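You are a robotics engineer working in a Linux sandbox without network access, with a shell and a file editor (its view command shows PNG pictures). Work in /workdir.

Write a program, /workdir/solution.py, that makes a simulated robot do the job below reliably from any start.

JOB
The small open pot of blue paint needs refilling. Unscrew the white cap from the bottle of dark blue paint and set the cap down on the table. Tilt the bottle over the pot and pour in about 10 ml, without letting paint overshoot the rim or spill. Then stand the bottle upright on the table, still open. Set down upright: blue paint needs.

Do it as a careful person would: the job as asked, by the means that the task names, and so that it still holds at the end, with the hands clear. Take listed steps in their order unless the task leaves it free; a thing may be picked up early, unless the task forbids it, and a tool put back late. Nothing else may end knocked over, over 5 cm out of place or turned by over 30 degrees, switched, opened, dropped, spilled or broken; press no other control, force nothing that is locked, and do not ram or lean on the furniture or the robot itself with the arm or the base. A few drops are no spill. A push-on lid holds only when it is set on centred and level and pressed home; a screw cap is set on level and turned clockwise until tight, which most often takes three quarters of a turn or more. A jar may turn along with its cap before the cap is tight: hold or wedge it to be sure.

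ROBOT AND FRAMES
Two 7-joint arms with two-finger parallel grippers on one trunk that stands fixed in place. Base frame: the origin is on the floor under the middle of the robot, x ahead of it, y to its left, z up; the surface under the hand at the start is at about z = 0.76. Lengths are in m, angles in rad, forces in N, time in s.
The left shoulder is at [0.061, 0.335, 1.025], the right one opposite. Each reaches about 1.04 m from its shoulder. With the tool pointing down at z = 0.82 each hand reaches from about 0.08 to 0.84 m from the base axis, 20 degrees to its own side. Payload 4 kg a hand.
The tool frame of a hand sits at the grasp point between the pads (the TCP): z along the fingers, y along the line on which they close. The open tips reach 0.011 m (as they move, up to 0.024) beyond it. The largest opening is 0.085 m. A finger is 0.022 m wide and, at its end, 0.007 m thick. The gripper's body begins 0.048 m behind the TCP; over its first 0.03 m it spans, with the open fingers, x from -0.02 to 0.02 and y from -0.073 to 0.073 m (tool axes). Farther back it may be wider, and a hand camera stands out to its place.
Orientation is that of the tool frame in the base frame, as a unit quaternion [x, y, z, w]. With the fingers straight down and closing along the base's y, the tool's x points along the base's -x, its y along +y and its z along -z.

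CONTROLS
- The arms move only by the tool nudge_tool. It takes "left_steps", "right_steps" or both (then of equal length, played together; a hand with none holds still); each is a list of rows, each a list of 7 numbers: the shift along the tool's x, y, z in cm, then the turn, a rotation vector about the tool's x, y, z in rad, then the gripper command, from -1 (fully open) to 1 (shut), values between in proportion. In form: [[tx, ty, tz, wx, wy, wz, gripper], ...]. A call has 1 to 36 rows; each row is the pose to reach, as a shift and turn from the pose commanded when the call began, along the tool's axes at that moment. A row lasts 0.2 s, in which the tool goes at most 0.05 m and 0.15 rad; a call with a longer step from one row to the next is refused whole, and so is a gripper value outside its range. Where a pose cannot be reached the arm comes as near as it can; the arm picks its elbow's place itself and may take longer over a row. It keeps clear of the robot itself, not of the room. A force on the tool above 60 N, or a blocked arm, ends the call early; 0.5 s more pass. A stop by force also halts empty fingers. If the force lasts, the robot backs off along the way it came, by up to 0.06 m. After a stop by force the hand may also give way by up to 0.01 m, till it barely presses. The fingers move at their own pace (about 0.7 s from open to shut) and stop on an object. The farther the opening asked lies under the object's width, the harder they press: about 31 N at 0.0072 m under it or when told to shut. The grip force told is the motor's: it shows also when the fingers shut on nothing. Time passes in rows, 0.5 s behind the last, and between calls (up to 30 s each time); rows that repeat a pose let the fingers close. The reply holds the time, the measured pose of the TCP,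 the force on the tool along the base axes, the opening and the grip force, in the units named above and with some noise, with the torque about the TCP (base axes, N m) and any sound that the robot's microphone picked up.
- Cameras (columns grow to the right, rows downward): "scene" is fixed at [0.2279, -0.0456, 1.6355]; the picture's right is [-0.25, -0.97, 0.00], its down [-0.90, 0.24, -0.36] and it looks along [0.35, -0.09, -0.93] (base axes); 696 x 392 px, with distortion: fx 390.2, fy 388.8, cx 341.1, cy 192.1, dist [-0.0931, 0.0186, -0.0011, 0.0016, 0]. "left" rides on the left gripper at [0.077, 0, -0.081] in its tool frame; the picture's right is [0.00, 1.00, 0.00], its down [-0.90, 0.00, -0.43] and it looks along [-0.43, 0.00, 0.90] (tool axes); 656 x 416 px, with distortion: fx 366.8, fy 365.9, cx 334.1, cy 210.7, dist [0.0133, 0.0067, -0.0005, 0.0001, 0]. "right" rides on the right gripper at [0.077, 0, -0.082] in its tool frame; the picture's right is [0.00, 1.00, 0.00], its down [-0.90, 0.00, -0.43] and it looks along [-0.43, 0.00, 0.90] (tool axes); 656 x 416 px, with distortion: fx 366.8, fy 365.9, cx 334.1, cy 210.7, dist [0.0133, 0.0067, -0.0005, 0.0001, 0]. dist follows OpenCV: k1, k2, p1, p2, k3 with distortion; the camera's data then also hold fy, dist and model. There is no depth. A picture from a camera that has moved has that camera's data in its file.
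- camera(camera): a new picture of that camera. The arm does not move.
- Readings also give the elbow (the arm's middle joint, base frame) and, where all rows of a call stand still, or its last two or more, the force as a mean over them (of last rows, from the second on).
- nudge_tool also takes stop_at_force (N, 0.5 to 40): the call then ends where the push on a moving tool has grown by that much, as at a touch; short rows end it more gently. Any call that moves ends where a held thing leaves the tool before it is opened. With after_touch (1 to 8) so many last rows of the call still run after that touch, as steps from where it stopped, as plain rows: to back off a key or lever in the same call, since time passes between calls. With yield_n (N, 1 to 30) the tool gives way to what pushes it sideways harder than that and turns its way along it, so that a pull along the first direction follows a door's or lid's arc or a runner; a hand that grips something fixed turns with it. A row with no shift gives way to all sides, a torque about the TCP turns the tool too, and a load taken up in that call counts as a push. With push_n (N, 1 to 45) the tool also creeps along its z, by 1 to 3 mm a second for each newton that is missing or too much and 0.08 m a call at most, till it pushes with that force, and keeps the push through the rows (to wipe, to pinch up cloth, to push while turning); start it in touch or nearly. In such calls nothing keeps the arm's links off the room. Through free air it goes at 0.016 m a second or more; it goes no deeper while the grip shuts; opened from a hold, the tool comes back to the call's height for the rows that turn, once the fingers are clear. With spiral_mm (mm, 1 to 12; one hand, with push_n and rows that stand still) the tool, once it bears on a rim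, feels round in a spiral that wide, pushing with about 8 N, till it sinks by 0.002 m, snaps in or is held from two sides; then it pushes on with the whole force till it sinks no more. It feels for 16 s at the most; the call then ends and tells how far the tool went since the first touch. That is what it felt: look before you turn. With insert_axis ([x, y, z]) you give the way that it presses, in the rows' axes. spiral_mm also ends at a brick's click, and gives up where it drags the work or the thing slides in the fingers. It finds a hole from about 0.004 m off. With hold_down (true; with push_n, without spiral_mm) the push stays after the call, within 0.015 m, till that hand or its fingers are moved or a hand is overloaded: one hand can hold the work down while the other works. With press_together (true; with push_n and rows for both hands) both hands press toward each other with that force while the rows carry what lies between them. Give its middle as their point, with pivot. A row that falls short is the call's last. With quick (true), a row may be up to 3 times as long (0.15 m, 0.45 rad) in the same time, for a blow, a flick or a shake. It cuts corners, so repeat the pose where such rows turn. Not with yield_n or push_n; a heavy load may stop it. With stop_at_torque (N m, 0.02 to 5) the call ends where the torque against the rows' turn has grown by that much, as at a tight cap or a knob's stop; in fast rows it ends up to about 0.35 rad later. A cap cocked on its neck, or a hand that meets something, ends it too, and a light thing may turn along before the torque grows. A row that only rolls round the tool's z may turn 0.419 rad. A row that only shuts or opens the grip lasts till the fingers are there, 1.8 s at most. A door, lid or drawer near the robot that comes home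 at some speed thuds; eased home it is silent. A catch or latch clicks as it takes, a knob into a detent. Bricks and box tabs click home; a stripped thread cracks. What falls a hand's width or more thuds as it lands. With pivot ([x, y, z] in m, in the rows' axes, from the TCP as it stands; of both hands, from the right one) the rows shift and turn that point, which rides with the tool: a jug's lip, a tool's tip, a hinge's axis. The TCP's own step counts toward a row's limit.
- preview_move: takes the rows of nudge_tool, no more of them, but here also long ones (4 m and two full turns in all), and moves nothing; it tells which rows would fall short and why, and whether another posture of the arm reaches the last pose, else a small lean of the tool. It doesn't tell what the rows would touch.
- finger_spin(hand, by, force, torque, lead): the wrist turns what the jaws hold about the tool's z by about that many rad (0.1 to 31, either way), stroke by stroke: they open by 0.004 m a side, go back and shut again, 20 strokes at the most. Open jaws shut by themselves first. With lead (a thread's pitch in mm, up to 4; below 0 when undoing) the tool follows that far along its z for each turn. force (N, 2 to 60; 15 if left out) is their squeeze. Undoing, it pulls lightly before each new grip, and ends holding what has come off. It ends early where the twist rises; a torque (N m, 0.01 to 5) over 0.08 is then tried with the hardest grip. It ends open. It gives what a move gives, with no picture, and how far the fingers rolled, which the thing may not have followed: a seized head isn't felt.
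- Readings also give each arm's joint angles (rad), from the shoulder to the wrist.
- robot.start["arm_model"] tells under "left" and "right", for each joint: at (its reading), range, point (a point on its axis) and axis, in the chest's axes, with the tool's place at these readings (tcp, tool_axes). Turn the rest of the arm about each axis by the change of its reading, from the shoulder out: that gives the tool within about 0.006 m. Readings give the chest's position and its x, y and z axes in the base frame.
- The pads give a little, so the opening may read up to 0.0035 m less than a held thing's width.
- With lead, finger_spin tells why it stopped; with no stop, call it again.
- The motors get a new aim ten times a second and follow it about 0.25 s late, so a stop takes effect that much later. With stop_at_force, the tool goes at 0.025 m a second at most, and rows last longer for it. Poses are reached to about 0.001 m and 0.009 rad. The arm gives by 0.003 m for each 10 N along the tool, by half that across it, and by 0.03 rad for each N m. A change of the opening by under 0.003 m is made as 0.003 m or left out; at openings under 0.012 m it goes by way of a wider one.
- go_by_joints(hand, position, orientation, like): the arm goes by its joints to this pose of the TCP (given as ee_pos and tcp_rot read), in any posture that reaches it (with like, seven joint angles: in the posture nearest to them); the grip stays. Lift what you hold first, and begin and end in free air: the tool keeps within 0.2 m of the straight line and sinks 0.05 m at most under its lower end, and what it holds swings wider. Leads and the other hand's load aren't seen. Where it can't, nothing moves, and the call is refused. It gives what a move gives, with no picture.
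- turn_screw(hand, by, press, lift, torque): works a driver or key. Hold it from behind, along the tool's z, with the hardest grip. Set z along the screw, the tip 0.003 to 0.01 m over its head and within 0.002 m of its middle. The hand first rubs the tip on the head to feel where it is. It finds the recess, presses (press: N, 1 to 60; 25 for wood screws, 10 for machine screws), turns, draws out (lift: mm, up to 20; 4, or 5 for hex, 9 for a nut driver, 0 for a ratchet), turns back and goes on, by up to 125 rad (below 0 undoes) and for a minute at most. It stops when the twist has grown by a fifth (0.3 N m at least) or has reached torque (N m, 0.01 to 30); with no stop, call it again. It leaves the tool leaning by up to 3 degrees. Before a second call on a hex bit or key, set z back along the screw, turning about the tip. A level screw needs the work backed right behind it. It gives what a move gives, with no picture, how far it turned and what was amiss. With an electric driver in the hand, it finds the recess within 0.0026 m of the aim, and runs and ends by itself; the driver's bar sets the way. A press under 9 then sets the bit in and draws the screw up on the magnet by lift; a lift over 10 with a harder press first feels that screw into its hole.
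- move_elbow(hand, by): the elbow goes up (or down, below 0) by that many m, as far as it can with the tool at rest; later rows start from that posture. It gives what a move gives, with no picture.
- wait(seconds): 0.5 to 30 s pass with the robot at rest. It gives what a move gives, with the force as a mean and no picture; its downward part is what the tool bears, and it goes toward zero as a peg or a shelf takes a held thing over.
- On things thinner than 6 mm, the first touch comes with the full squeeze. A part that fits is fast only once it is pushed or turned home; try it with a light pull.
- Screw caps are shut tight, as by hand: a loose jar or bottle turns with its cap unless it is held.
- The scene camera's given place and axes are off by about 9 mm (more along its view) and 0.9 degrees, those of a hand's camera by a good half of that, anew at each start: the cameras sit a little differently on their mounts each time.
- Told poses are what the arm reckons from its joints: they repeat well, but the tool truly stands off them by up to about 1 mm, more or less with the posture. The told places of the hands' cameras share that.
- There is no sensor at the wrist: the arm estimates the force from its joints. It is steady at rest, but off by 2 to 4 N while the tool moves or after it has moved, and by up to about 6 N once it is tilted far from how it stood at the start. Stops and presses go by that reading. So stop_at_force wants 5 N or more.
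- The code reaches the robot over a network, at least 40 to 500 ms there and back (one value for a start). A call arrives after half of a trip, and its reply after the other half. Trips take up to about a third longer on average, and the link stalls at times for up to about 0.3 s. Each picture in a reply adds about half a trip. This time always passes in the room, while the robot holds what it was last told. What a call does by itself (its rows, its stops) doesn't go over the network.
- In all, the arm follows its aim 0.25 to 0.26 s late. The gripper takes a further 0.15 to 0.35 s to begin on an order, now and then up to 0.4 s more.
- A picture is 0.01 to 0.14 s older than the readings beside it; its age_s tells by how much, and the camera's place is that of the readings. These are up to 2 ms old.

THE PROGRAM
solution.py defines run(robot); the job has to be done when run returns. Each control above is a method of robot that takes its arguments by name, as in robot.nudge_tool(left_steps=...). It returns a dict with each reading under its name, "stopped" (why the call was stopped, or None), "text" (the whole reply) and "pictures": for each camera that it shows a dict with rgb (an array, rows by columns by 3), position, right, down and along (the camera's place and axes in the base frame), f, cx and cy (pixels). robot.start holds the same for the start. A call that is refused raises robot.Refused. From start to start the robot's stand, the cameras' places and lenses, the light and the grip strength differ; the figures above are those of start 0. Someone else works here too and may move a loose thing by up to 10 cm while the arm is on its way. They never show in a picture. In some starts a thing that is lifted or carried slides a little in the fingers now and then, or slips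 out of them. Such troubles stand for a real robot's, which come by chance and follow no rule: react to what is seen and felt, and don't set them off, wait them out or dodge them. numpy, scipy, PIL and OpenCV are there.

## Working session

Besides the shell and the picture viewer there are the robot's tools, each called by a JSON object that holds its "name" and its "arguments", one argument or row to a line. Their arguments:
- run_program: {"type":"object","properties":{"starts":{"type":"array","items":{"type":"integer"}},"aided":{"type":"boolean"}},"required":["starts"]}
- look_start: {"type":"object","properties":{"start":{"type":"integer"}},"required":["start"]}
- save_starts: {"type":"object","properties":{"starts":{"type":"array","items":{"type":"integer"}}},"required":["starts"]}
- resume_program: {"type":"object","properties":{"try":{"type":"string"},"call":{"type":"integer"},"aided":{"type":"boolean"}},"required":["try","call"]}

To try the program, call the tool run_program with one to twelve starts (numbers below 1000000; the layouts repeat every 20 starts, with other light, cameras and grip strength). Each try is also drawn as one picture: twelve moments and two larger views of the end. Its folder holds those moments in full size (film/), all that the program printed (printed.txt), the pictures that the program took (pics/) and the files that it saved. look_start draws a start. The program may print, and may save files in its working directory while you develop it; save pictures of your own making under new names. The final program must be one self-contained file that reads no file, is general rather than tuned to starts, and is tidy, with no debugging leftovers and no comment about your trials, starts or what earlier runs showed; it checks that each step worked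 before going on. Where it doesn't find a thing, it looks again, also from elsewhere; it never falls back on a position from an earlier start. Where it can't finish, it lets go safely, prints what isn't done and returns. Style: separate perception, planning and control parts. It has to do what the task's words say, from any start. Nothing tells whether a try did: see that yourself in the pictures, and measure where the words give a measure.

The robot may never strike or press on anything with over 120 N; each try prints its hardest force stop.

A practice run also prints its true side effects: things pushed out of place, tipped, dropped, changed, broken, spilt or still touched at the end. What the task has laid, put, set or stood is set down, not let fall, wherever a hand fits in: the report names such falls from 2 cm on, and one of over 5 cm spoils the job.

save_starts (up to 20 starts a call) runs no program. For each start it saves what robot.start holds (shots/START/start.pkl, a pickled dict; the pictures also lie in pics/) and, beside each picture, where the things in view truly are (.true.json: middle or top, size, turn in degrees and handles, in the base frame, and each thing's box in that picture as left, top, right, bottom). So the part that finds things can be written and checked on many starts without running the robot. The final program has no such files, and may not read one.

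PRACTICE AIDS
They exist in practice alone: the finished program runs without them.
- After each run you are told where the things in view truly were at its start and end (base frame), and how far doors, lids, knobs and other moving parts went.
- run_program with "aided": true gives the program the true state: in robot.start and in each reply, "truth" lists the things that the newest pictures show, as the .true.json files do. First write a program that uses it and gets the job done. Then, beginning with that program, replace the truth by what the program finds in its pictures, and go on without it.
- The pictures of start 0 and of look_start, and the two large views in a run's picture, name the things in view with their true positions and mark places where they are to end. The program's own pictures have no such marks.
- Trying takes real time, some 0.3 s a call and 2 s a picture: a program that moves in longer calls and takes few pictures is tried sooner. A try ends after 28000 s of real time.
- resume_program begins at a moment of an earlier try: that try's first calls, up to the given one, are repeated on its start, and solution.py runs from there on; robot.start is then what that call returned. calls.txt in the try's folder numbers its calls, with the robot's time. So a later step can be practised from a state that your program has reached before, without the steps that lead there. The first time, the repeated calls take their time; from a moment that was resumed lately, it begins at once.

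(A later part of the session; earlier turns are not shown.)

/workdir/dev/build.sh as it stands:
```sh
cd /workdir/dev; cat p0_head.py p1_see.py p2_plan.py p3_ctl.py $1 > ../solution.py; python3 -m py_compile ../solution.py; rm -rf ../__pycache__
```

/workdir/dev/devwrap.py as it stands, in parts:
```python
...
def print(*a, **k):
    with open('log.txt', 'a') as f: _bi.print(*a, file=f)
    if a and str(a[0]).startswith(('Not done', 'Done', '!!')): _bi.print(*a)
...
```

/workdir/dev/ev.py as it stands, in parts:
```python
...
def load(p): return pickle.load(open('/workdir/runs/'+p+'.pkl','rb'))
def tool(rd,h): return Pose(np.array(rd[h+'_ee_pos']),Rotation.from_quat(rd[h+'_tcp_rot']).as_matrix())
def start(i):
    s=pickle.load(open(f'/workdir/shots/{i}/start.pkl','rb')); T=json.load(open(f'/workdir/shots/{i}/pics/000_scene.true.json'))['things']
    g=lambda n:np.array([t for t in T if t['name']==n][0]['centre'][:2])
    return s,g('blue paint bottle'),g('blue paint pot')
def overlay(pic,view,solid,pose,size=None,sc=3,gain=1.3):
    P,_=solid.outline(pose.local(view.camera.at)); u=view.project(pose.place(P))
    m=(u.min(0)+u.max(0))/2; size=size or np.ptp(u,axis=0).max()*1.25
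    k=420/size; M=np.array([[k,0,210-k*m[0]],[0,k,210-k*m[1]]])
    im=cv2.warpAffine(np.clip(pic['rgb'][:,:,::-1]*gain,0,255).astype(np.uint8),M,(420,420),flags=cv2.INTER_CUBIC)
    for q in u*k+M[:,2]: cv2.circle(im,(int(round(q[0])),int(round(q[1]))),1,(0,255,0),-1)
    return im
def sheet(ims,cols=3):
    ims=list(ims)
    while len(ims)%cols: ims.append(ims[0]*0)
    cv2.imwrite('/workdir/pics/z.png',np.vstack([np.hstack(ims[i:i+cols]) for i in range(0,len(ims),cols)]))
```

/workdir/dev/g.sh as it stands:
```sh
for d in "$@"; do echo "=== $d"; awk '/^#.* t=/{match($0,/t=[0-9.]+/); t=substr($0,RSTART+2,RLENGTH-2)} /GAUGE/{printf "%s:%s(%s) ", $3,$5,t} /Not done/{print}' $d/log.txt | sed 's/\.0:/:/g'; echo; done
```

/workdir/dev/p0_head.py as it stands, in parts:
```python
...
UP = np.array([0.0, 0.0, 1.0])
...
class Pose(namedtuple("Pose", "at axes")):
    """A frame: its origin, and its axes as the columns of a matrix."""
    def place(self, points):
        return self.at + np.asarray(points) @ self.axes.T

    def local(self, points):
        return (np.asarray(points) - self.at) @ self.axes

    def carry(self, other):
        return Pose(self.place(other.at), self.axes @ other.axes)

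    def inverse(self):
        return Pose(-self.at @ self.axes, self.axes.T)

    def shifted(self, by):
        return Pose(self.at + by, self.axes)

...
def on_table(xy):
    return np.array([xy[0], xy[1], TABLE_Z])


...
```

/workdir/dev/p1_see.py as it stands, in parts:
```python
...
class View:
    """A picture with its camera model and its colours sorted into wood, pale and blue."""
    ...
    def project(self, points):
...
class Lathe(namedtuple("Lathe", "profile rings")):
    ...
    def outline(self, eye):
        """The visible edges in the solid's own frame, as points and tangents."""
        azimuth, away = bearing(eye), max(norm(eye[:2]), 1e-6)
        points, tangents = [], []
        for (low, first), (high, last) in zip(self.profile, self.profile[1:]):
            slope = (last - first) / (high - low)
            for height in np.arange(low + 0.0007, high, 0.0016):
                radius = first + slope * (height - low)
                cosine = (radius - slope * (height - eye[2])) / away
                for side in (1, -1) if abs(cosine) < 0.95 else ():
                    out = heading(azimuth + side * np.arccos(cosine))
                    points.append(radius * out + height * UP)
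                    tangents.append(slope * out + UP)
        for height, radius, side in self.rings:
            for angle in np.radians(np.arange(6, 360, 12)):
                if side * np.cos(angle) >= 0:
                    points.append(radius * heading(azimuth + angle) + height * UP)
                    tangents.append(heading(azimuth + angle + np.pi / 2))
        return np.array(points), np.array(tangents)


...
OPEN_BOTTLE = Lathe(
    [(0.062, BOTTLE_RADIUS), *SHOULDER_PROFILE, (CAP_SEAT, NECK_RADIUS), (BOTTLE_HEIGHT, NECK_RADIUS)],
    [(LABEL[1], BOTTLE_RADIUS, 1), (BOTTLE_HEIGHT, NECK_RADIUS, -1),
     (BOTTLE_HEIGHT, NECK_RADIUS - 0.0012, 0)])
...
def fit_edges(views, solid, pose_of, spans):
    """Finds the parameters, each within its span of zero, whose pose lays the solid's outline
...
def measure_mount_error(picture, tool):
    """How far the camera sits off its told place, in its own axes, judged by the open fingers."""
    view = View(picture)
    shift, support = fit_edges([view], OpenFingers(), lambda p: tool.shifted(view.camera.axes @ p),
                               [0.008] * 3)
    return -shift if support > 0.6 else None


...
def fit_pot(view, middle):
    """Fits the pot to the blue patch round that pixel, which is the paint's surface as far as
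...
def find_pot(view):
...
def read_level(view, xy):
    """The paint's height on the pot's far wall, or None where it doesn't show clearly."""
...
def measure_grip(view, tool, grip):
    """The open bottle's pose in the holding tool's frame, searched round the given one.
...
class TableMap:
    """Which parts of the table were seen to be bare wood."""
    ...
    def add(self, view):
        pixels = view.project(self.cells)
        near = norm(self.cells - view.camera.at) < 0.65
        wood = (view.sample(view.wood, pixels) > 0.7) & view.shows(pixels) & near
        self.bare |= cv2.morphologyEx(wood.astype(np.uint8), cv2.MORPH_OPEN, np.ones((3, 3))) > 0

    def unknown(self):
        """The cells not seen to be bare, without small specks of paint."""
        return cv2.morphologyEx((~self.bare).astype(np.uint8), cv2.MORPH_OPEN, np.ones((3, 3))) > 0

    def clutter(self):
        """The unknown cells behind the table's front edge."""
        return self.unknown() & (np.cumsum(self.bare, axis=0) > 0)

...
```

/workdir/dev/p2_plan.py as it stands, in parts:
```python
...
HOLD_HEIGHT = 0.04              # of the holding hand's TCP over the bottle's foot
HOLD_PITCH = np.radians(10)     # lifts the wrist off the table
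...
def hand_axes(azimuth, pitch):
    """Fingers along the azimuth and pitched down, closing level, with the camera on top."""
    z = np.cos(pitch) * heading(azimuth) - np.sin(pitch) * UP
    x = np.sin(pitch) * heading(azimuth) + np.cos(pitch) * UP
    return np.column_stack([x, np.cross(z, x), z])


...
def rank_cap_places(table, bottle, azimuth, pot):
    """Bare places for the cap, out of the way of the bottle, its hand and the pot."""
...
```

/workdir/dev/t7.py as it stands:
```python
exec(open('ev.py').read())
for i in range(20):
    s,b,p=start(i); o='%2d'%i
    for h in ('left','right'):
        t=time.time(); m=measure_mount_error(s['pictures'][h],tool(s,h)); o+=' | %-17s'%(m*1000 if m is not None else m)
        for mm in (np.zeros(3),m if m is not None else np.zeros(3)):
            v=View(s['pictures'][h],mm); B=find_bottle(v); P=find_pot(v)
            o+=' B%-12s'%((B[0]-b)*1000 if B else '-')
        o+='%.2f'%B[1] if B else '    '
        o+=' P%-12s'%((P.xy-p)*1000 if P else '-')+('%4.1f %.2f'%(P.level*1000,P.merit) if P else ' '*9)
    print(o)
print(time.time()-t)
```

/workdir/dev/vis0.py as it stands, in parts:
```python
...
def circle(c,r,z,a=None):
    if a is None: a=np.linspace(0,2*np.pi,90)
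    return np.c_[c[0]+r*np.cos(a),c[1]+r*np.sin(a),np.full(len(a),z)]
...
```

```bash
cd /workdir/runs; for s in 2 3 4 5 6 7; do echo == $s; grep "measure_grip" 008_start$s/log.txt | sed 's/ *measure_grip (mouth //; s/tiltx //' | tr '\n' ' '; echo; done; grep -n "TRUE blue paint bottle\|GAUGE\|measure_grip" 008_start3/log.txt | sed -n 1,200p | cut -c1-80 | awk 'NR>28 && NR<70'; python3 - <<'E'
import pickle
p,r=pickle.load(open('008_start7/c071.pkl','rb'))
print(r['taken'], r['text'], {k:v for k,v in p.items() if k!='rgb'})
E
```

```text
== 2
[ 60.3  -0.3 -11. ] -9.6, 0.9444) [ 60.7  -0.1 -10.6] -9.3, 0.9444) [ 60.4  -0.4 -10.8] -9.7, 0.9259) [ 61.2   0.6 -10.1] -9.4, 0.9167) [ 60.6  -0.3 -10.4] -9.2, 0.9630) [ 60.9   0.2 -10.3] -9.2, 0.9167) [ 60.9   0.3 -10. ] -9.8, 0.9167) [ 60.7  -0.3 -10.9] -9.7, 0.9167) [ 60.1  -0.6 -10.9] -9.5, 0.9537) 
== 3
[59.1 -0.9 -8.3] -8.4, 0.9722) [59.8 -0.1 -9.4] -9.1, 0.9444) [ 59.2  -0.6 -10. ] -9.6, 0.9537) [59.2 -0.6 -9.5] -10.1, 0.9722) [59.5 -0.5 -9. ] -9.4, 0.9352) [59.1 -0.4 -8.6] -9.2, 0.9537) [59.4 -0.3 -8.9] -9.6, 0.9444) [58.7 -1.1 -4.5] -2.0, 0.8611) [59.7 -0.6 -9.6] -9.6, 0.9722) 
== 4
[59.6  0.3 -9.5] -9.6, 0.9722) [60.4  0.3 -9.9] -10.2, 0.9444) [60.7  0.2 -9.1] -9.1, 0.9352) [ 60.8  -0.1 -10.2] -10.9, 0.9167) [60.4  0.1 -9.4] -9.3, 0.9537) [60.2  0.3 -9.8] -9.7, 0.9444) [60.2  0.8 -9.4] -9.3, 0.9537) [ 60.6   0.6 -10.3] -9.7, 0.9167) [59.4  0.3 -9.6] -8.7, 0.9630) 
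== 5
[59.9  0.7 -9. ] -8.4, 0.9630) [58.   0.9 -9.6] -9.6, 0.9259) [58.   0.8 -8.2] -9.6, 0.9630) [58.3  0.4 -8.7] -8.7, 0.9444) [58.6 -0.1 -9.5] -9.2, 0.9352) [58.3 -0.1 -8.3] -9.6, 0.9167) [58.7  0.2 -8.1] -8.9, 0.9537) [58.7 -0.4 -9.3] -10.4, 0.8981) [ 56.7   0.7 -10. ] -9.1, 0.9537) 
== 6
[58.6 -1.1 -5.1] -9.8, 0.8889) [58.1 -0.3 -4.1] -11.8, 0.7593) [59.3 -0.7 -8.6] -9.4, 0.9352) [58.5 -0.4 -7.9] -8.9, 0.9259) [59.8 -0.3 -8.8] -9.4, 0.9167) [59.4  0.  -8.1] -8.3, 0.9074) [59.1  0.3 -7.7] -8.3, 0.9074) [59.8 -0.3 -8.9] -9.3, 0.9722) [58.5 -1.3 -5.1] -9.6, 0.9167) 
== 7
[ 59.8  -0.7 -10.8] -12.7, 0.9259) [59.8 -0.4 -8.9] -9.6, 0.9444) [59.4 -0.2 -8.1] -9.6, 0.9630) [59.7 -0.3 -8.5] -10.0, 0.9630) [59.9  0.1 -7.3] -9.5, 0.9537) [59.6 -0.2 -8.4] -10.4, 0.9352) [59.7  0.2 -7.5] -9.4, 0.9537) [60.1 -0.  -9.5] -10.9, 0.8796) [59.4 -0.8 -8.7] -9.0, 0.9537) 
114:    GAUGE tilt 74.0 poured -0.19
116:      TRUE blue paint bottle (0.529, -0.112, 0.81) 75
119:    GAUGE tilt 76.0 poured -0.21
121:      TRUE blue paint bottle (0.53, -0.112, 0.81) 77
124:    GAUGE tilt 78.0 poured -0.11
126:    measure_grip (mouth [59.1 -0.4 -8.6] tiltx -9.2, 0.9537)
128:      TRUE blue paint bottle (0.529, -0.112, 0.809) 79
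131:    GAUGE tilt 80.0 poured -0.17
133:      TRUE blue paint bottle (0.53, -0.112, 0.81) 81
135:      TRUE blue paint bottle (0.529, -0.112, 0.809) 81
137:    GAUGE tilt 82.0 poured -0.12
139:      TRUE blue paint bottle (0.529, -0.112, 0.81) 83
142:    GAUGE tilt 84.0 poured -0.29
144:    measure_grip (mouth [59.4 -0.3 -8.9] tiltx -9.6, 0.9444)
146:      TRUE blue paint bottle (0.529, -0.112, 0.811) 86
149:    GAUGE tilt 86.0 poured -0.25
151:      TRUE blue paint bottle (0.53, -0.112, 0.813) 87
153:      TRUE blue paint bottle (0.529, -0.112, 0.813) 87
155:    GAUGE tilt 88.0 poured -0.25
157:      TRUE blue paint bottle (0.529, -0.112, 0.814) 90
160:    GAUGE tilt 90.0 poured -0.18
162:    measure_grip (mouth [58.7 -1.1 -4.5] tiltx -2.0, 0.8611)
164:      TRUE blue paint bottle (0.528, -0.114, 0.814) 84
167:    GAUGE tilt 92.0 poured -0.25
169:      TRUE blue paint bottle (0.528, -0.114, 0.816) 86
171:      TRUE blue paint bottle (0.528, -0.113, 0.815) 86
173:    GAUGE tilt 94.0 poured 0.67
176:    GAUGE tilt 94.0 poured 0.82
178:      TRUE blue paint bottle (0.528, -0.113, 0.817) 88
180:      TRUE blue paint bottle (0.528, -0.114, 0.817) 88
182:    GAUGE tilt 96.0 poured 0.96
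184:      TRUE blue paint bottle (0.527, -0.113, 0.819) 90
186:      TRUE blue paint bottle (0.527, -0.114, 0.819) 90
188:    GAUGE tilt 98.0 poured 0.07
190:      TRUE blue paint bottle (0.527, -0.114, 0.82) 92
192:      TRUE blue paint bottle (0.527, -0.114, 0.821) 92
194:    GAUGE tilt 100.0 poured 0.93
197:    GAUGE tilt 100.0 poured 1.35
199:      TRUE blue paint bottle (0.527, -0.114, 0.82) 92
201:    GAUGE tilt 100.0 poured 1.76
204:    GAUGE tilt 100.0 poured 2.14
 taken {'position': array([ 0.5895, -0.224 ,  0.9216]), 'right': array([ 1.    , -0.004 ,  0.0017]), 'down': array([-0.0026, -0.8613, -0.508 ]), 'along': array([ 0.0035,  0.508 , -0.8613]), 'f': 366.8, 'cx': 334.1, 'cy': 210.7, 'fy': 365.9, 'dist': array([ 0.0133,  0.0067, -0.0005,  0.0001,  0.    ]), 'model': 'radial', 'age_s': 0.021}
```

```bash
cd /workdir/dev; cat > t10.py <<'E'
exec(open('ev.py').read()); exec(open('p2_plan.py').read())
ims=[]
for i in (1,2,3,4,5,6):
    s,b,p=start(i); T=TableMap()
    for h in ('left','right'):
        pic=s['pictures'][h]; T.add(View(pic,measure_mount_error(pic,tool(s,h))))
    d='008_start%d'%i if i>1 else '007_start1'
    for n in (3,5,7,9,12):
        try: pic,rd=load(d+'/c%03d'%n)
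        except FileNotFoundError: continue
        h='left' if n<12 else 'right'
        T.add(View(pic,measure_mount_error(s['pictures'][h],tool(s,h))))
    im=np.zeros(T.bare.shape+(3,),np.uint8); im[~T.unknown()]=(80,160,200); im[T.clutter()]=(120,0,0)
    ix=lambda q:(int(round((q[1]+0.6)/0.005)),int(round((q[0]-0.15)/0.005)))
    cv2.line(im,ix((p[0]-0.15,-0.6)),ix((p[0]-0.15,0.69)),(0,0,255),1)
    for q in rank_cap_places(T,b,-np.pi/2,p): cv2.circle(im,ix(q),2,(255,255,255),-1)
    ims.append(cv2.resize(im[::-1,::-1],None,fx=2,fy=2,interpolation=0))
sheet(ims,3)
E
python3 t10.py
```

```text
(no output)
```

View /workdir/pics/z.png

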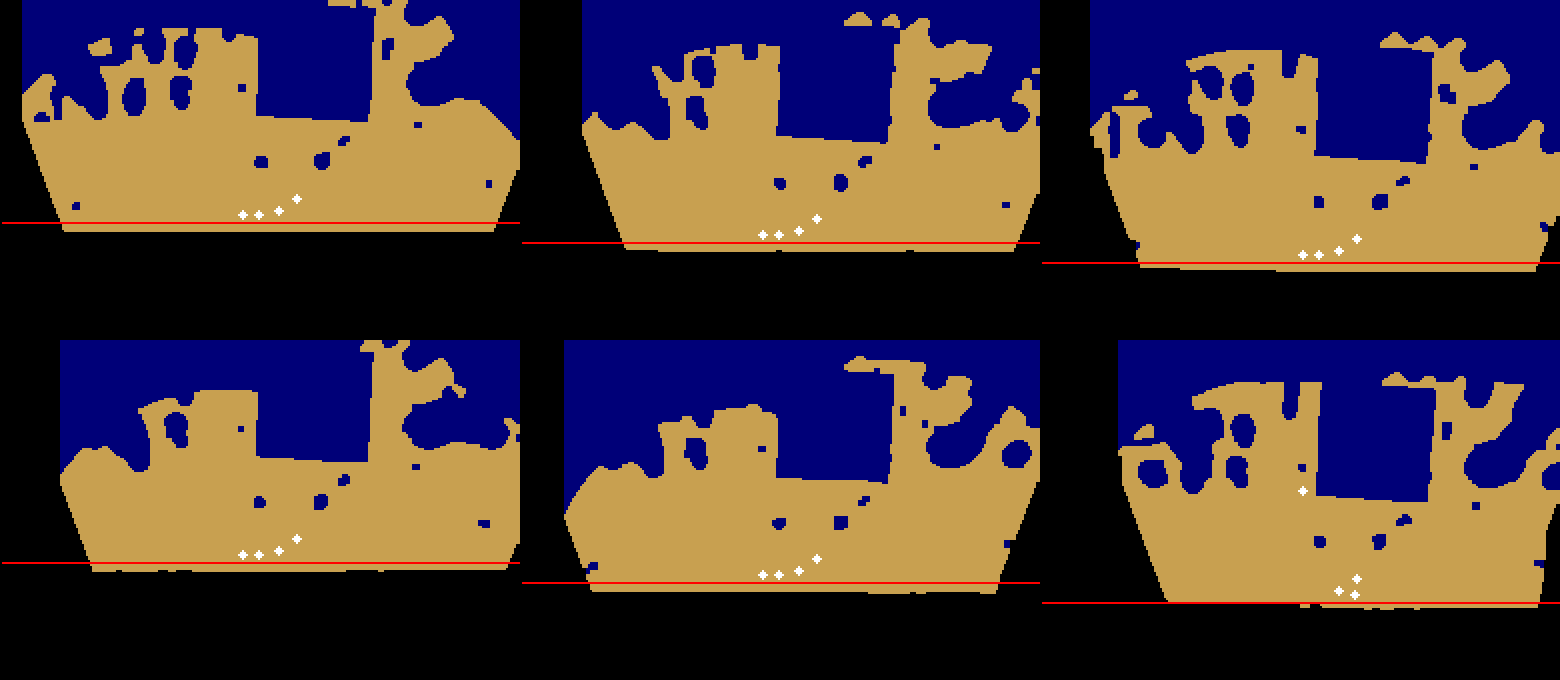

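```bash
cd /workdir; python3 -c "
import json
T=json.load(open('shots/1/pics/000_scene.true.json'))['things']
for t in T:
    if 'table' in t['name']: print(t)
"
```

```text
{'name': 'craft table', 'top': [0.82, -0.1, 0.76], 'size': [1.46, 0.76], 'yaw': -90.0}
{'name': 'left table drawer', 'centre': [0.619, 0.28, 0.659], 'handles': [[0.428, 0.28, 0.675]], 'moves': 'slides', 'axis': [-1.0, 0.0, 0.0], 'now': 0.0, 'shut_open': [0.0, 0.32]}
```

View /workdir/runs/008_start7/film.png

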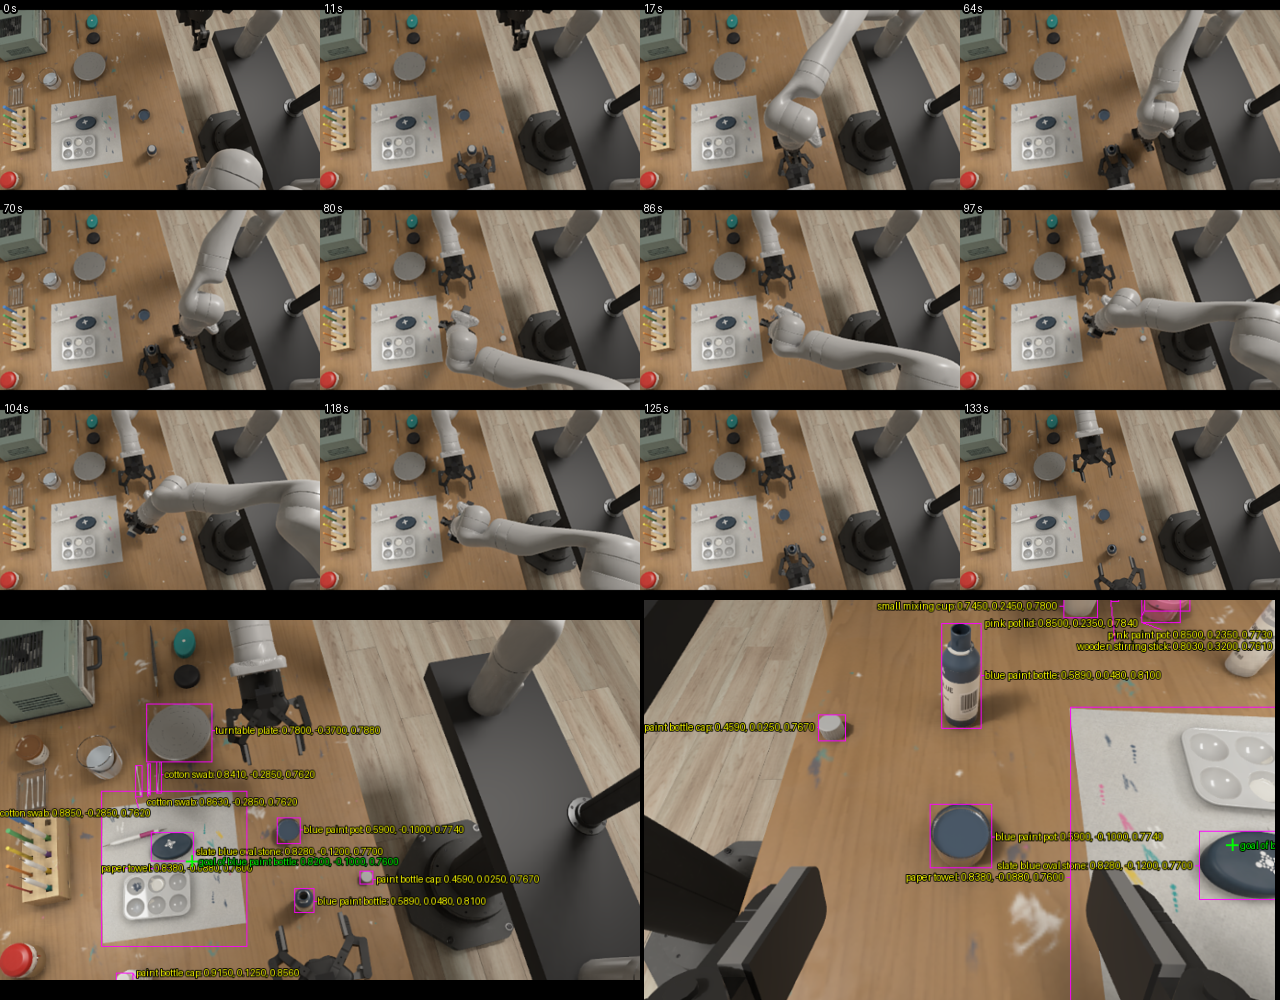

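```bash
cd /workdir/dev; cat > t11.py <<'E'
exec(open('ev.py').read()); exec(open('p2_plan.py').read())
import re
def cases(d,i):
    L=open('/workdir/runs/'+d+'/log.txt').read().split('\n'); out=[]
    for k,l in enumerate(L):
        if 'measure_grip' in l:
            j=k
            while 'cam left' not in L[j]: j-=1
            out.append(int(L[j].split()[0][1:]))
    return out
if __name__=='__main__':
  ims=[]
  for i,ks in ((3,(7,)),(6,(0,1,8)),(7,(0,7))):
    d='008_start%d'%i; s,b,p=start(i); me=measure_mount_error(s['pictures']['left'],tool(s,'left'))
    cs=cases(d,i)
    for k in ks:
        pic,rd=load(d+'/c%03d'%cs[k]); v=View(pic,me); t=tool(rd,'left')
        g=Pose(np.zeros(3),hand_axes(0.,HOLD_PITCH)).inverse().carry(Pose(-HOLD_HEIGHT*UP+[0.001,0,0],np.eye(3)))
        g2,su=measure_grip(v,t,g)
        ims.append(overlay(pic,v,OPEN_BOTTLE,t.carry(g2),size=330))
  sheet(ims,3)
E
python3 t11.py
```

```text
(no output)
```

View /workdir/pics/z.png

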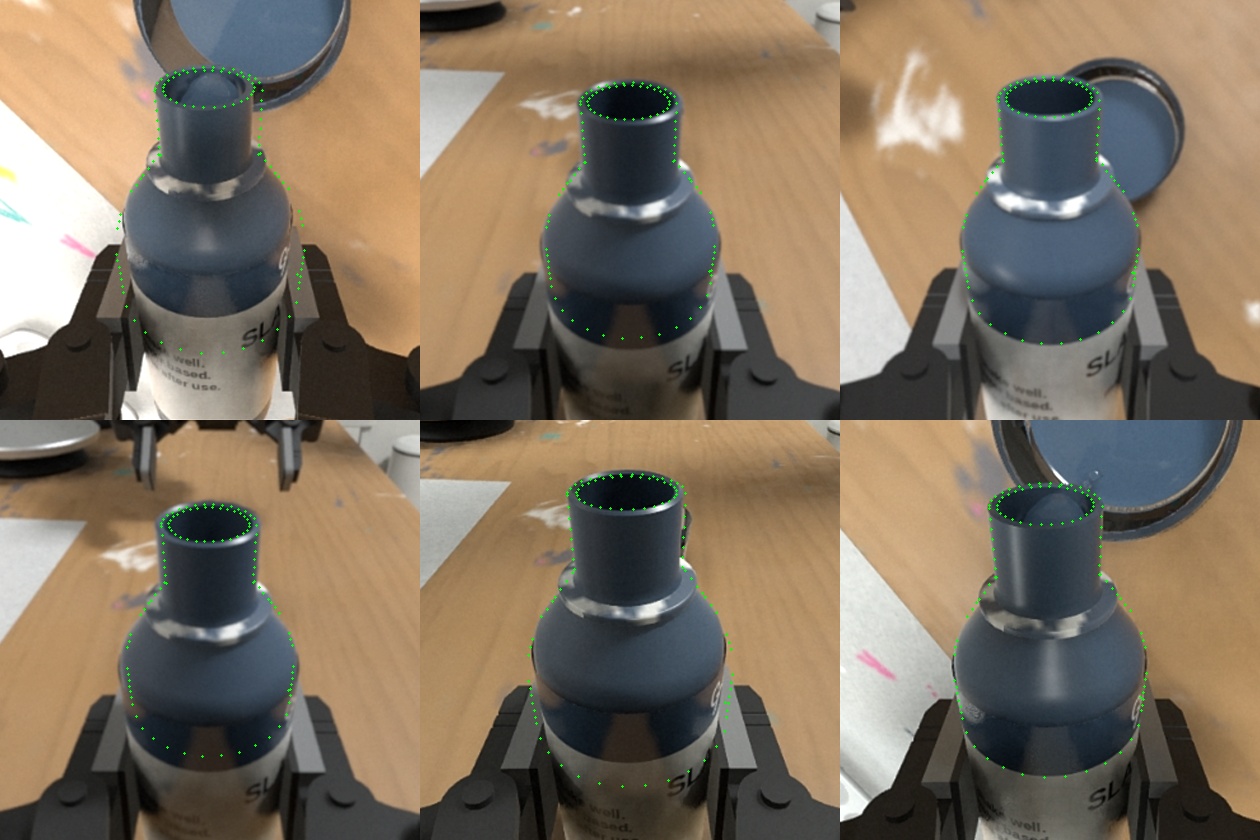

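```bash
cd /workdir/dev; python3 - <<'E'
s=open('p1_see.py').read()
s=s.replace("""            for angle in np.radians(np.arange(6, 360, 12)):
""","""            for angle in np.arange(0.0008, 2 * np.pi * radius, 0.0016) / radius:
""")
open('p1_see.py','w').write(s)
E
cat > t12.py <<'E'
__name__='x'
exec(open('t11.py').read())
g0=Pose(np.zeros(3),hand_axes(0.,HOLD_PITCH)).inverse().carry(Pose(-HOLD_HEIGHT*UP+[0.001,0,0],np.eye(3)))
def f(g): return '%s %.1f'%(1000*g.place(0.1*UP), np.degrees(np.arctan2(g.axes[2,2],g.axes[0,2])))
for i in range(2,8):
    d='008_start%d'%i; s,b,p=start(i); me=measure_mount_error(s['pictures']['left'],tool(s,'left'))
    g=g0; print(i)
    for k,c in enumerate(cases(d,i)):
        pic,rd=load(d+'/c%03d'%c); v=View(pic,me); t=tool(rd,'left')
        if k==0:
            sh,su=fit_edges([v],OPEN_BOTTLE,lambda p:t.carry(g.shifted(p)),[0.003]*3); g=g.shifted(sh); print('  cal',f(g),su)
        g2,su=measure_grip(v,t,g)
        sh,su0=fit_edges([v],OPEN_BOTTLE,lambda p:t.carry(g.shifted(p)),[0.0007]*3)
        print('  ',f(g2),'%.2f | local %.2f'%(su,su0))
E
python3 t12.py; python3 t7.py | tail -22
```

```text
2
  cal [ 60.3  -0.3 -11.2] -10.0 0.96
   [ 60.3  -0.3 -10.8] -9.4 0.94 | local 0.95
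   [ 60.6  -0.1 -10.2] -9.0 0.95 | local 0.93
   [ 60.4  -0.4 -10.5] -9.3 0.92 | local 0.92
   [61.2  0.4 -9.7] -8.4 0.91 | local 0.90
   [ 60.5  -0.4 -10. ] -9.0 0.93 | local 0.92
   [ 60.9   0.2 -10.4] -9.2 0.89 | local 0.94
   [60.9  0.3 -9.8] -9.4 0.90 | local 0.90
   [ 61.   -0.3 -11.7] -10.6 0.93 | local 0.90
   [ 60.   -0.6 -10.6] -9.0 0.95 | local 0.94
3
  cal [59.2 -0.9 -9.3] -10.0 0.952
   [59.2 -0.9 -9. ] -9.6 0.96 | local 0.95
   [59.2 -0.4 -7.7] -8.0 0.94 | local 0.94
   [59.1 -0.6 -9.5] -9.3 0.92 | local 0.93
   [59.  -0.7 -8.5] -8.9 0.95 | local 0.95
   [59.3 -0.6 -8.2] -8.4 0.96 | local 0.94
   [58.9 -0.6 -8.1] -9.0 0.94 | local 0.93
   [59.  -0.4 -7.5] -8.0 0.96 | local 0.94
   [ 59.3  -1.  -11.1] -12.8 0.91 | local 0.94
   [ 59.8  -0.6 -10.3] -10.6 0.98 | local 0.98
4
  cal [59.6  0.3 -9.7] -10.0 0.968
   [59.6  0.3 -9.5] -9.7 0.96 | local 0.97
   [ 60.5   0.3 -10.1] -10.6 0.91 | local 0.92
   [60.7  0.2 -9.4] -9.7 0.91 | local 0.92
   [60.6 -0.1 -9.4] -9.4 0.91 | local 0.91
   [60.2  0.  -9.1] -9.6 0.94 | local 0.93
   [60.1  0.2 -9.6] -9.7 0.92 | local 0.92
   [60.2  0.7 -9.2] -9.3 0.94 | local 0.90
   [ 60.5   0.4 -10.1] -9.9 0.94 | local 0.91
   [ 59.8   0.1 -10.8] -10.6 0.94 | local 0.94
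5
  cal [60.   0.9 -9.9] -10.0 0.976
   [59.9  0.8 -9.6] -9.4 0.98 | local 0.98
   [58.   1.  -9.7] -10.1 0.95 | local 0.76
   [58.   0.9 -8.3] -9.7 0.94 | local 0.80
   [58.2  0.4 -8.4] -8.6 0.94 | local 0.86
   [58.6 -0.1 -9.5] -9.4 0.94 | local 0.87
   [58.2 -0.2 -8. ] -9.0 0.94 | local 0.85
   [58.7  0.2 -8.5] -9.4 0.97 | local 0.91
   [58.6 -0.4 -9.1] -10.0 0.94 | local 0.90
   [ 56.7   0.7 -10. ] -9.1 0.96 | local 0.54
6
  cal [59.7 -1.2 -9.9] -10.0 0.968
   [59.6 -1.2 -9.2] -8.9 0.96 | local 0.97
   [59.3 -0.7 -2.7] 3.9 0.79 | local 0.91
   [59.3 -0.8 -8.2] -8.7 0.95 | local 0.93
   [58.4 -0.4 -7. ] -7.2 0.92 | local 0.91
   [59.6 -0.4 -7.5] -7.3 0.91 | local 0.92
   [59.4 -0.  -7.8] -7.9 0.88 | local 0.92
   [59.1  0.2 -2.3] 2.7 0.82 | local 0.87
   [59.5 -0.3 -4.9] -2.9 0.87 | local 0.94
   [59.5 -1.5 -9.1] -8.6 0.97 | local 0.98
7
  cal [59.8 -0.9 -9.4] -10.0 0.952
   [59.7 -0.9 -9. ] -9.6 0.96 | local 0.96
   [59.6 -0.5 -8.1] -8.7 0.94 | local 0.94
   [59.3 -0.3 -7.4] -8.6 0.94 | local 0.94
   [59.5 -0.4 -7.3] -8.3 0.96 | local 0.96
   [59.9 -0.  -2.6] -1.0 0.83 | local 0.89
   [59.4 -0.3 -7. ] -8.3 0.95 | local 0.90
   [59.9  0.  -1.9] 1.6 0.86 | local 0.91
   [60.2 -0.2 -7.3] -7.4 0.86 | local 0.86
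   [ 59.8  -0.8 -10. ] -10.4 0.97 | local 0.97
 0 | [ 0.2  3.5 -3.8]  B[-6.3  2.6]  B[-3.   1.1] 0.85 P[-3.1  3.2] 12.1 1.00 | [-1.4 -0.3  1.7]  B[-1.6 -0.1]  B[-1.8 -2.5] 0.91 P[-0.  -1.8] 13.5 1.00
 1 | [-1.9 -4.   2.7]  B[ 2.5 -1. ]  B[-2.3 -0.4] 0.84 P[-1.9  0.3] 14.4 0.85 | [ 0.8  1.4 -2.2]  B[ -3.  -10.9] B[-0.8 -8.3] 0.91 P[ 0.4 -6.7] 14.0 1.00
 2 | [-1.5  1.8  4.8]  B[-6.1  0.6]  B[-4.  0.]   0.85 P[-4.5  1.7] 12.4 1.00 | [-0.3 -4.4 -5.4]  B-            B-                P[-3.3 -3. ] 12.7 1.00
 3 | [ 2.7 -3.1 -7.1]  B[5.1 1.5]    B[1.4 1.8]   0.82 P[2.3 3.8]   13.5 1.00 | [ 5.   1.9 -3.5]  B[-4.2 -9.3]  B[-2.2 -2. ] 0.90 P[-2.1 -0.2] 12.6 0.99
 4 | [2.4 0.4 6.6]     B[ 0.3 -4.4]  B[-0.  -0.6] 0.87 P[1.  0.7]   14.1 0.92 | [-0.6  2.1 -0.9]  B[-5.7 -5.8]  B[-3.3 -5. ] 0.80 P[-1.1 -2.9] 13.0 0.93
 5 | [ 6.2  5.8 -1.8]  B[-9.4 -1.3]  B[-3.1  3.5] 0.86 P[-2.4  5.9] 11.3 1.00 | [ 2.  -2.2 -3.8]  B[  0.8 -10. ] B[-1.8 -6. ] 0.86 P[ 1.  -3.7] 12.2 0.94
 6 | [ 1.1 -2.  -2.1]  B[ 1.4 -0.3]  B[-0.8  0.4] 0.81 P[-0.3  1.5] 12.2 1.00 | [ 1.3  4.9 10. ]  B-            B-                P[ 2.4 -1.3] 12.3 0.96
 7 | [ 3.  -0.4  5.4]  B[ 0.4 -6.9]  B[-0.6 -1.1] 0.85 P[-1.1 -0.1] 14.4 0.92 | [3.3 1.2 3.9]     B[-0.3 -7.4]  B[ 0.5 -6.1] 0.92 P[-0.1 -5.1] 13.9 1.00
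 8 | [ 8.5 -3.7  0.8]  B[ 2.8 -9.9]  B[-1.1 -0.1] 0.88 P[-2.1  0.3] 15.3 0.71 | [0.3 1.8 4.6]     B[-6.6  2.2]  B[-4.9 -0. ] 0.89 P[-2.9  0.7] 12.7 1.00
 9 | [ 2.7 -4.6  0.9]  B[ 1.5 -5.7]  B[-3.2 -2.1] 0.82 P[-1.5 -2.7] 12.6 1.00 | [ 2.8  4.7 -0.8]  B[-2.4 -5.1]  B[2.5 0. ]   0.79 P[2.6 1. ]   12.3 0.94
10 | [-0.4 -0.6  5. ]  B[-2.1 -2.6]  B[-3.6 -1.7] 0.89 P[-3.9 -0.2] 14.3 0.94 | [ 0.6 -2.   7.2]  B[1.8 4.6]    B[-0.4  2.2] 0.85 P[-1.4  2.1] 13.1 1.00
11 | [-4.6 -0.8 -9. ]  B[-1.7  9.4]  B[-3.6  1.5] 0.86 P[-4.7  3.1] 12.8 1.00 | [ 3.3 -1.   4.8]  B[-0.9 -8. ]  B[-2.2 -7.7] 0.86 P[-0.  -5.7] 12.7 0.94
12 | [-5.4 -0.2  0.3]  B[-1.4  5.1]  B[-1.9 -0.2] 0.85 P[-0.8  1.2] 14.3 0.90 | [-2.3 -2.   0.9]  B[-0.4  5.8]  B[-3.   2.3] 0.88 P[-3.2  2.4] 13.6 1.00
13 | [-1.7  2.8  6. ]  B[-2.7 -0.3]  B[ 0.3 -1. ] 0.86 P[ 2.2 -0.8] 13.4 1.00 | [ 0.7 -3.3 -8.6]  B[ 0.1 -3.8]  B[-3.2  1.2] 0.89 P[-1.2  1.6] 13.1 1.00
14 | [-6.9  3.5 -1.1]  B[-5.3  9. ]  B[-1.9 -0.2] 0.70 P-                     | [-2.  -0.  -3.9]  B[ 1.5 -4.6]  B[ 1. -4.]   0.88 P[ 0.5 -2.6] 13.5 0.93
15 | [ 0.6 -0.4  4.4]  B[ 0.9 -6. ]  B[ 0.1 -3.5] 0.87 P[-0.1 -3.5] 14.7 1.00 | [ 3.7  2.8 -5.4]  B[ -4.3 -11.4] B[-0.9 -4.1] 0.88 P[ 1.6 -2.3] 13.6 1.00
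16 | [ 1.4 -0.  -5.3]  B[-2.4 -1.9]  B[-2.6 -2. ] 0.81 P[-2.3 -1.5] 13.9 0.96 | [7.1 0.3 0.3]     B[-1.8 -7.3]  B[-1.5 -0.3] 0.87 P[-1.1  0.2] 12.9 0.90
17 | [ 0.1  2.2 -0.2]  B[-5.6  0.5]  B[-3.2  0.3] 0.85 P[-3.1  1.6] 12.2 1.00 | [-0.4  2.   4.1]  B-            B-                P[-0.3  2.5] 13.6 0.99
18 | [-1.  -3.1  4.5]  B[ 4. -3.]    B[ 0.2 -1.8] 0.80 P[ 0.7 -3.3] 14.7 1.00 | [-3.8  0.4  5.5]  B-            B-                P[-1.6 -1.8] 12.4 1.00
19 | [ 0.3  6.1 -0.7]  B[-6.1  2.8]  B[0.9 2. ]   0.87 P[2.  4.1]   13.9 0.96 | [-0.8 -2.3  1. ]  B[3.2 2.8]    B[0.5 0.7]   0.89 P[1.9 0.9]   14.1 0.94
0.46442675590515137
```

```bash
cd /workdir/dev; cat > inhand.py <<'E'
# true bottle centre in the left tool frame, and cap in the right one, along a run
import sys,glob
exec(open('/workdir/dev/ev.py').read())
for d in sys.argv[1:]:
    print('==',d); last=None
    for f in sorted(glob.glob('/workdir/runs/'+d+'/c*.pkl')):
        pic,rd=pickle.load(open(f,'rb'))
        if rd['left_width']>0.05: continue
        t=tool(rd,'left')
        for b in rd.get('truth',[]):
            if b['name']=='blue paint bottle':
                c=1000*t.local(b['centre']); up=t.axes@(np.array([np.cos(.1745),0,-np.sin(.1745)]))
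                e=b.get('tilt',0)-np.degrees(np.arccos(up[2]))
                if last is None or abs(c-last[0]).max()>1.6 or abs(e-last[1])>2: print(f[-8:-4],c,'tilt',b.get('tilt'),'err %.1f'%e,'yaw',b['yaw'],'w',rd['left_width']); last=c,e
E
python3 inhand.py 008_start{2,3,4,5,6,7}; grep -v "read_level\|GAUGE" ../runs/008_start5/log.txt | sed -n '/== remove_cap/,/#33/p' | cut -c1-150
```

```text
== 008_start2
c012 [10.2 -0.4 -2.2] tilt 0 err -0.0 yaw -90.0 w 0.034
== 008_start3
c012 [10.   0.9  0.4] tilt 0 err -0.1 yaw -90.0 w 0.0341
== 008_start4
c012 [ 9.9 -0.1 -1.4] tilt 0 err -0.2 yaw -90.0 w 0.034
== 008_start5
c012 [10.3 -0.2 -0.4] tilt 0 err -0.1 yaw -91.0 w 0.0341
c028 [7.8 0.6 0.2] tilt 49 err 0.4 yaw -107.0 w 0.0341
c097 [ 7.2 -0.1 -1.5] tilt 0 err -0.2 yaw -95.0 w 0.0336
== 008_start6
c012 [10.  -0.2 -0.6] tilt 0 err -0.1 yaw -90.0 w 0.034
== 008_start7
c012 [10.  -2.8 -1.7] tilt 0 err -0.2 yaw -90.0 w 0.0341
c028 [ 8.5 -1.5  0.1] tilt 52 err -0.5 yaw -101.0 w 0.0341
c045 [8.9 0.2 2. ] tilt 71 err -0.7 yaw -84.0 w 0.0341
c092 [ 7.1 -0.7  1.2] tilt 73 err -0.7 yaw -81.0 w 0.0341
c097 [ 9.5 -3.2 -1. ] tilt 1 err -0.1 yaw -90.0 w 0.0341
== remove_cap
#11 nudge_ right n=11 t=19.7 [537.9  51.  914.7] w=48.5 F [-1.3, 0.5, -0.8] q 0.41 0.91 -0.65 1.00 0.51 1.36 2.19  
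#12 cam right
#13 nudge_ right n=5 t=23.0 [537.5  48.9 874.2] w=48.5 F [-1.4, 0.3, 2.2] q 0.40 0.94 -0.63 1.08 0.53 1.27 2.17  
#14 nudge_ right n=1 t=24.7 [537.9  49.5 875. ] w=22.3 F [-1.0, 2.0, 2.0] q 0.40 0.94 -0.63 1.08 0.52 1.27 2.17  
      TRUE blue paint bottle (0.538, 0.049, 0.81) 0
      TRUE paint bottle cap (0.538, 0.049, 0.856) 0
#15 finger right n=0 t=61.0 [537.9  50.2 884.3] w=22.3 F [-0.7, 0.9, -0.2] q 0.35 0.97 -0.78 1.06 0.64 1.32 2.80 it has come off its thread and is sti
      TRUE blue paint bottle (0.538, 0.049, 0.811) 0
      TRUE paint bottle cap (0.538, 0.05, 0.866) 0
#16 nudge_ right n=5 t=62.9 [538.1  50.3 906.4] w=22.3 F [-0.4, 0.1, 0.4] q 0.36 0.95 -0.78 1.03 0.62 1.37 2.81  
      TRUE paint bottle cap (0.538, 0.05, 0.888) 0
#17 cam left
    measure_grip (mouth [59.9  0.7 -9. ] tiltx -8.4, 0.9630)
== set_cap_down
    rank_cap_places ([420.  -5.], [455. -50.], [405.  50.], [405.  90.])
#18 nudge_ right n=9 t=66.7 [419.6  -5.3 825.8] w=22.3 F [-1.4, 0.4, 0.3] q 0.36 0.77 -0.62 1.66 0.54 0.90 1.96  
      TRUE paint bottle cap (0.419, -0.006, 0.807) 1
#19 nudge_ right n=4 t=68.5 [419.9  -5.2 793.3] w=22.3 F [-0.2, 0.8, 0.9] q 0.38 0.82 -0.58 1.68 0.58 0.83 1.93  
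      TRUE paint bottle cap (0.42, -0.006, 0.774) 1
#20 nudge_ right n=11 t=71.2 [420.6  -5.  786.2] w=22.3 F [-1.2, 0.5, 1.0] q 0.38 0.83 -0.57 1.68 0.59 0.81 1.92 stopped in row 8 (right hand): the fo
      TRUE paint bottle cap (0.421, -0.005, 0.768) 1
#21 nudge_ right n=1 t=72.8 [420.6  -5.  786.2] w=45.6 F [-1.1, 0.5, 0.4] q 0.38 0.83 -0.57 1.68 0.59 0.81 1.92  
      TRUE paint bottle cap (0.421, -0.005, 0.767) 0
#22 nudge_ right n=5 t=74.8 [420.9  -5.3 846.3] w=45.6 F [-0.7, 1.0, -0.1] q 0.34 0.74 -0.64 1.64 0.52 0.94 1.97  
#23 cam right
    find_loose_cap [420.1  -6.2]
== watch_pot
#24 nudge_ right n=18 t=80.0 [ 537.  -188.5  810.2] w=85.2 F [-3.5, 1.5, 1.5] q -0.70 1.17 -0.78 1.68 -0.37 0.75 2.10  
#25 cam right
    find_pot ([539.1 -99.8], 0.0128, 1.0000)
== pour
#26 preview every row is in reach
#27 nudge_ left n=14 t=85.0 [575.7 -60.1 819.2] w=34.1 F [-1.6, -2.8, -2.7] q 0.26 0.97 -0.22 1.29 -0.58 0.85 2.19  
      TRUE blue paint bottle (0.571, -0.065, 0.823) 49
#28 cam left
    measure_grip (mouth [58.   0.9 -9.6] tiltx -9.6, 0.9259)
#29 cam right
#30 nudge_ left n=2 t=87.9 [578.9 -57.2 816.7] w=34.1 F [0.3, -1.4, -2.6] q 0.39 0.90 -0.11 1.35 -0.49 0.75 2.09  
      TRUE blue paint bottle (0.574, -0.063, 0.819) 60
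#31 cam right
      TRUE blue paint bottle (0.574, -0.063, 0.818) 59
#32 cam left
    measure_grip (mouth [58.   0.8 -8.2] tiltx -9.6, 0.9630)
#33 nudge_ left n=1 t=90.6 [579.  -55.7 816.8] w=34.1 F [-0.9, -2.3, -0.7] q 0.41 0.89 -0.09 1.36 -0.47 0.72 2.07  
```

```bash
cd /workdir/dev; cat > t13.py <<'E'
__name__='x'
exec(open('t11.py').read())
for i in range(2,8):
    d='008_start%d'%i; s,b,p=start(i); me=measure_mount_error(s['pictures']['right'],tool(s,'right'))
    out=[];xy=None;t0=time.process_time();n=0
    for f in sorted(glob.glob('/workdir/runs/'+d+'/c*.pkl')):
        pic,rd=pickle.load(open(f,'rb'))
        if int(f[-7:-4])<25 or pic['position'][1]>p[1]-0.1: continue
        v=View(pic,me)
        if xy is None: xy=find_pot(v).xy
        q=fit_pot(v,v.project(on_table(xy)+0.02*UP)); n+=1
        out.append([*(1000*(q.xy-xy)),1000*(q.level-read_level(v,xy)),q.merit*10] if q else [np.nan]*4)
    o=np.array(out); print(i,o.min(0),o.max(0),(time.process_time()-t0)/n)
E
python3 t13.py
```

```text
2 [-0.3 -0.1 -0.4  9.4] [ 0.   0.3  0.3 10. ] 0.017698682857142854
3 [-0.2 -0.2 -0.1  9.7] [ 0.1  0.1  0.4 10. ] 0.01681681581395349
4 [-0.3 -0.4 -0.6  9.4] [ 0.2  0.6  0.6 10. ] 0.016169290454545456
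5 [-0.5 -0.1 -0.4  9.9] [-0.   0.2  0.2 10. ] 0.018375673157894745
6 [-0.2 -0.2 -0.4  9.9] [ 0.   0.5  0.3 10. ] 0.017794490209302318
7 [-0.2 -0.2 -0.3  9.6] [ 0.   0.3  0.4 10. ] 0.017964231538461543
```

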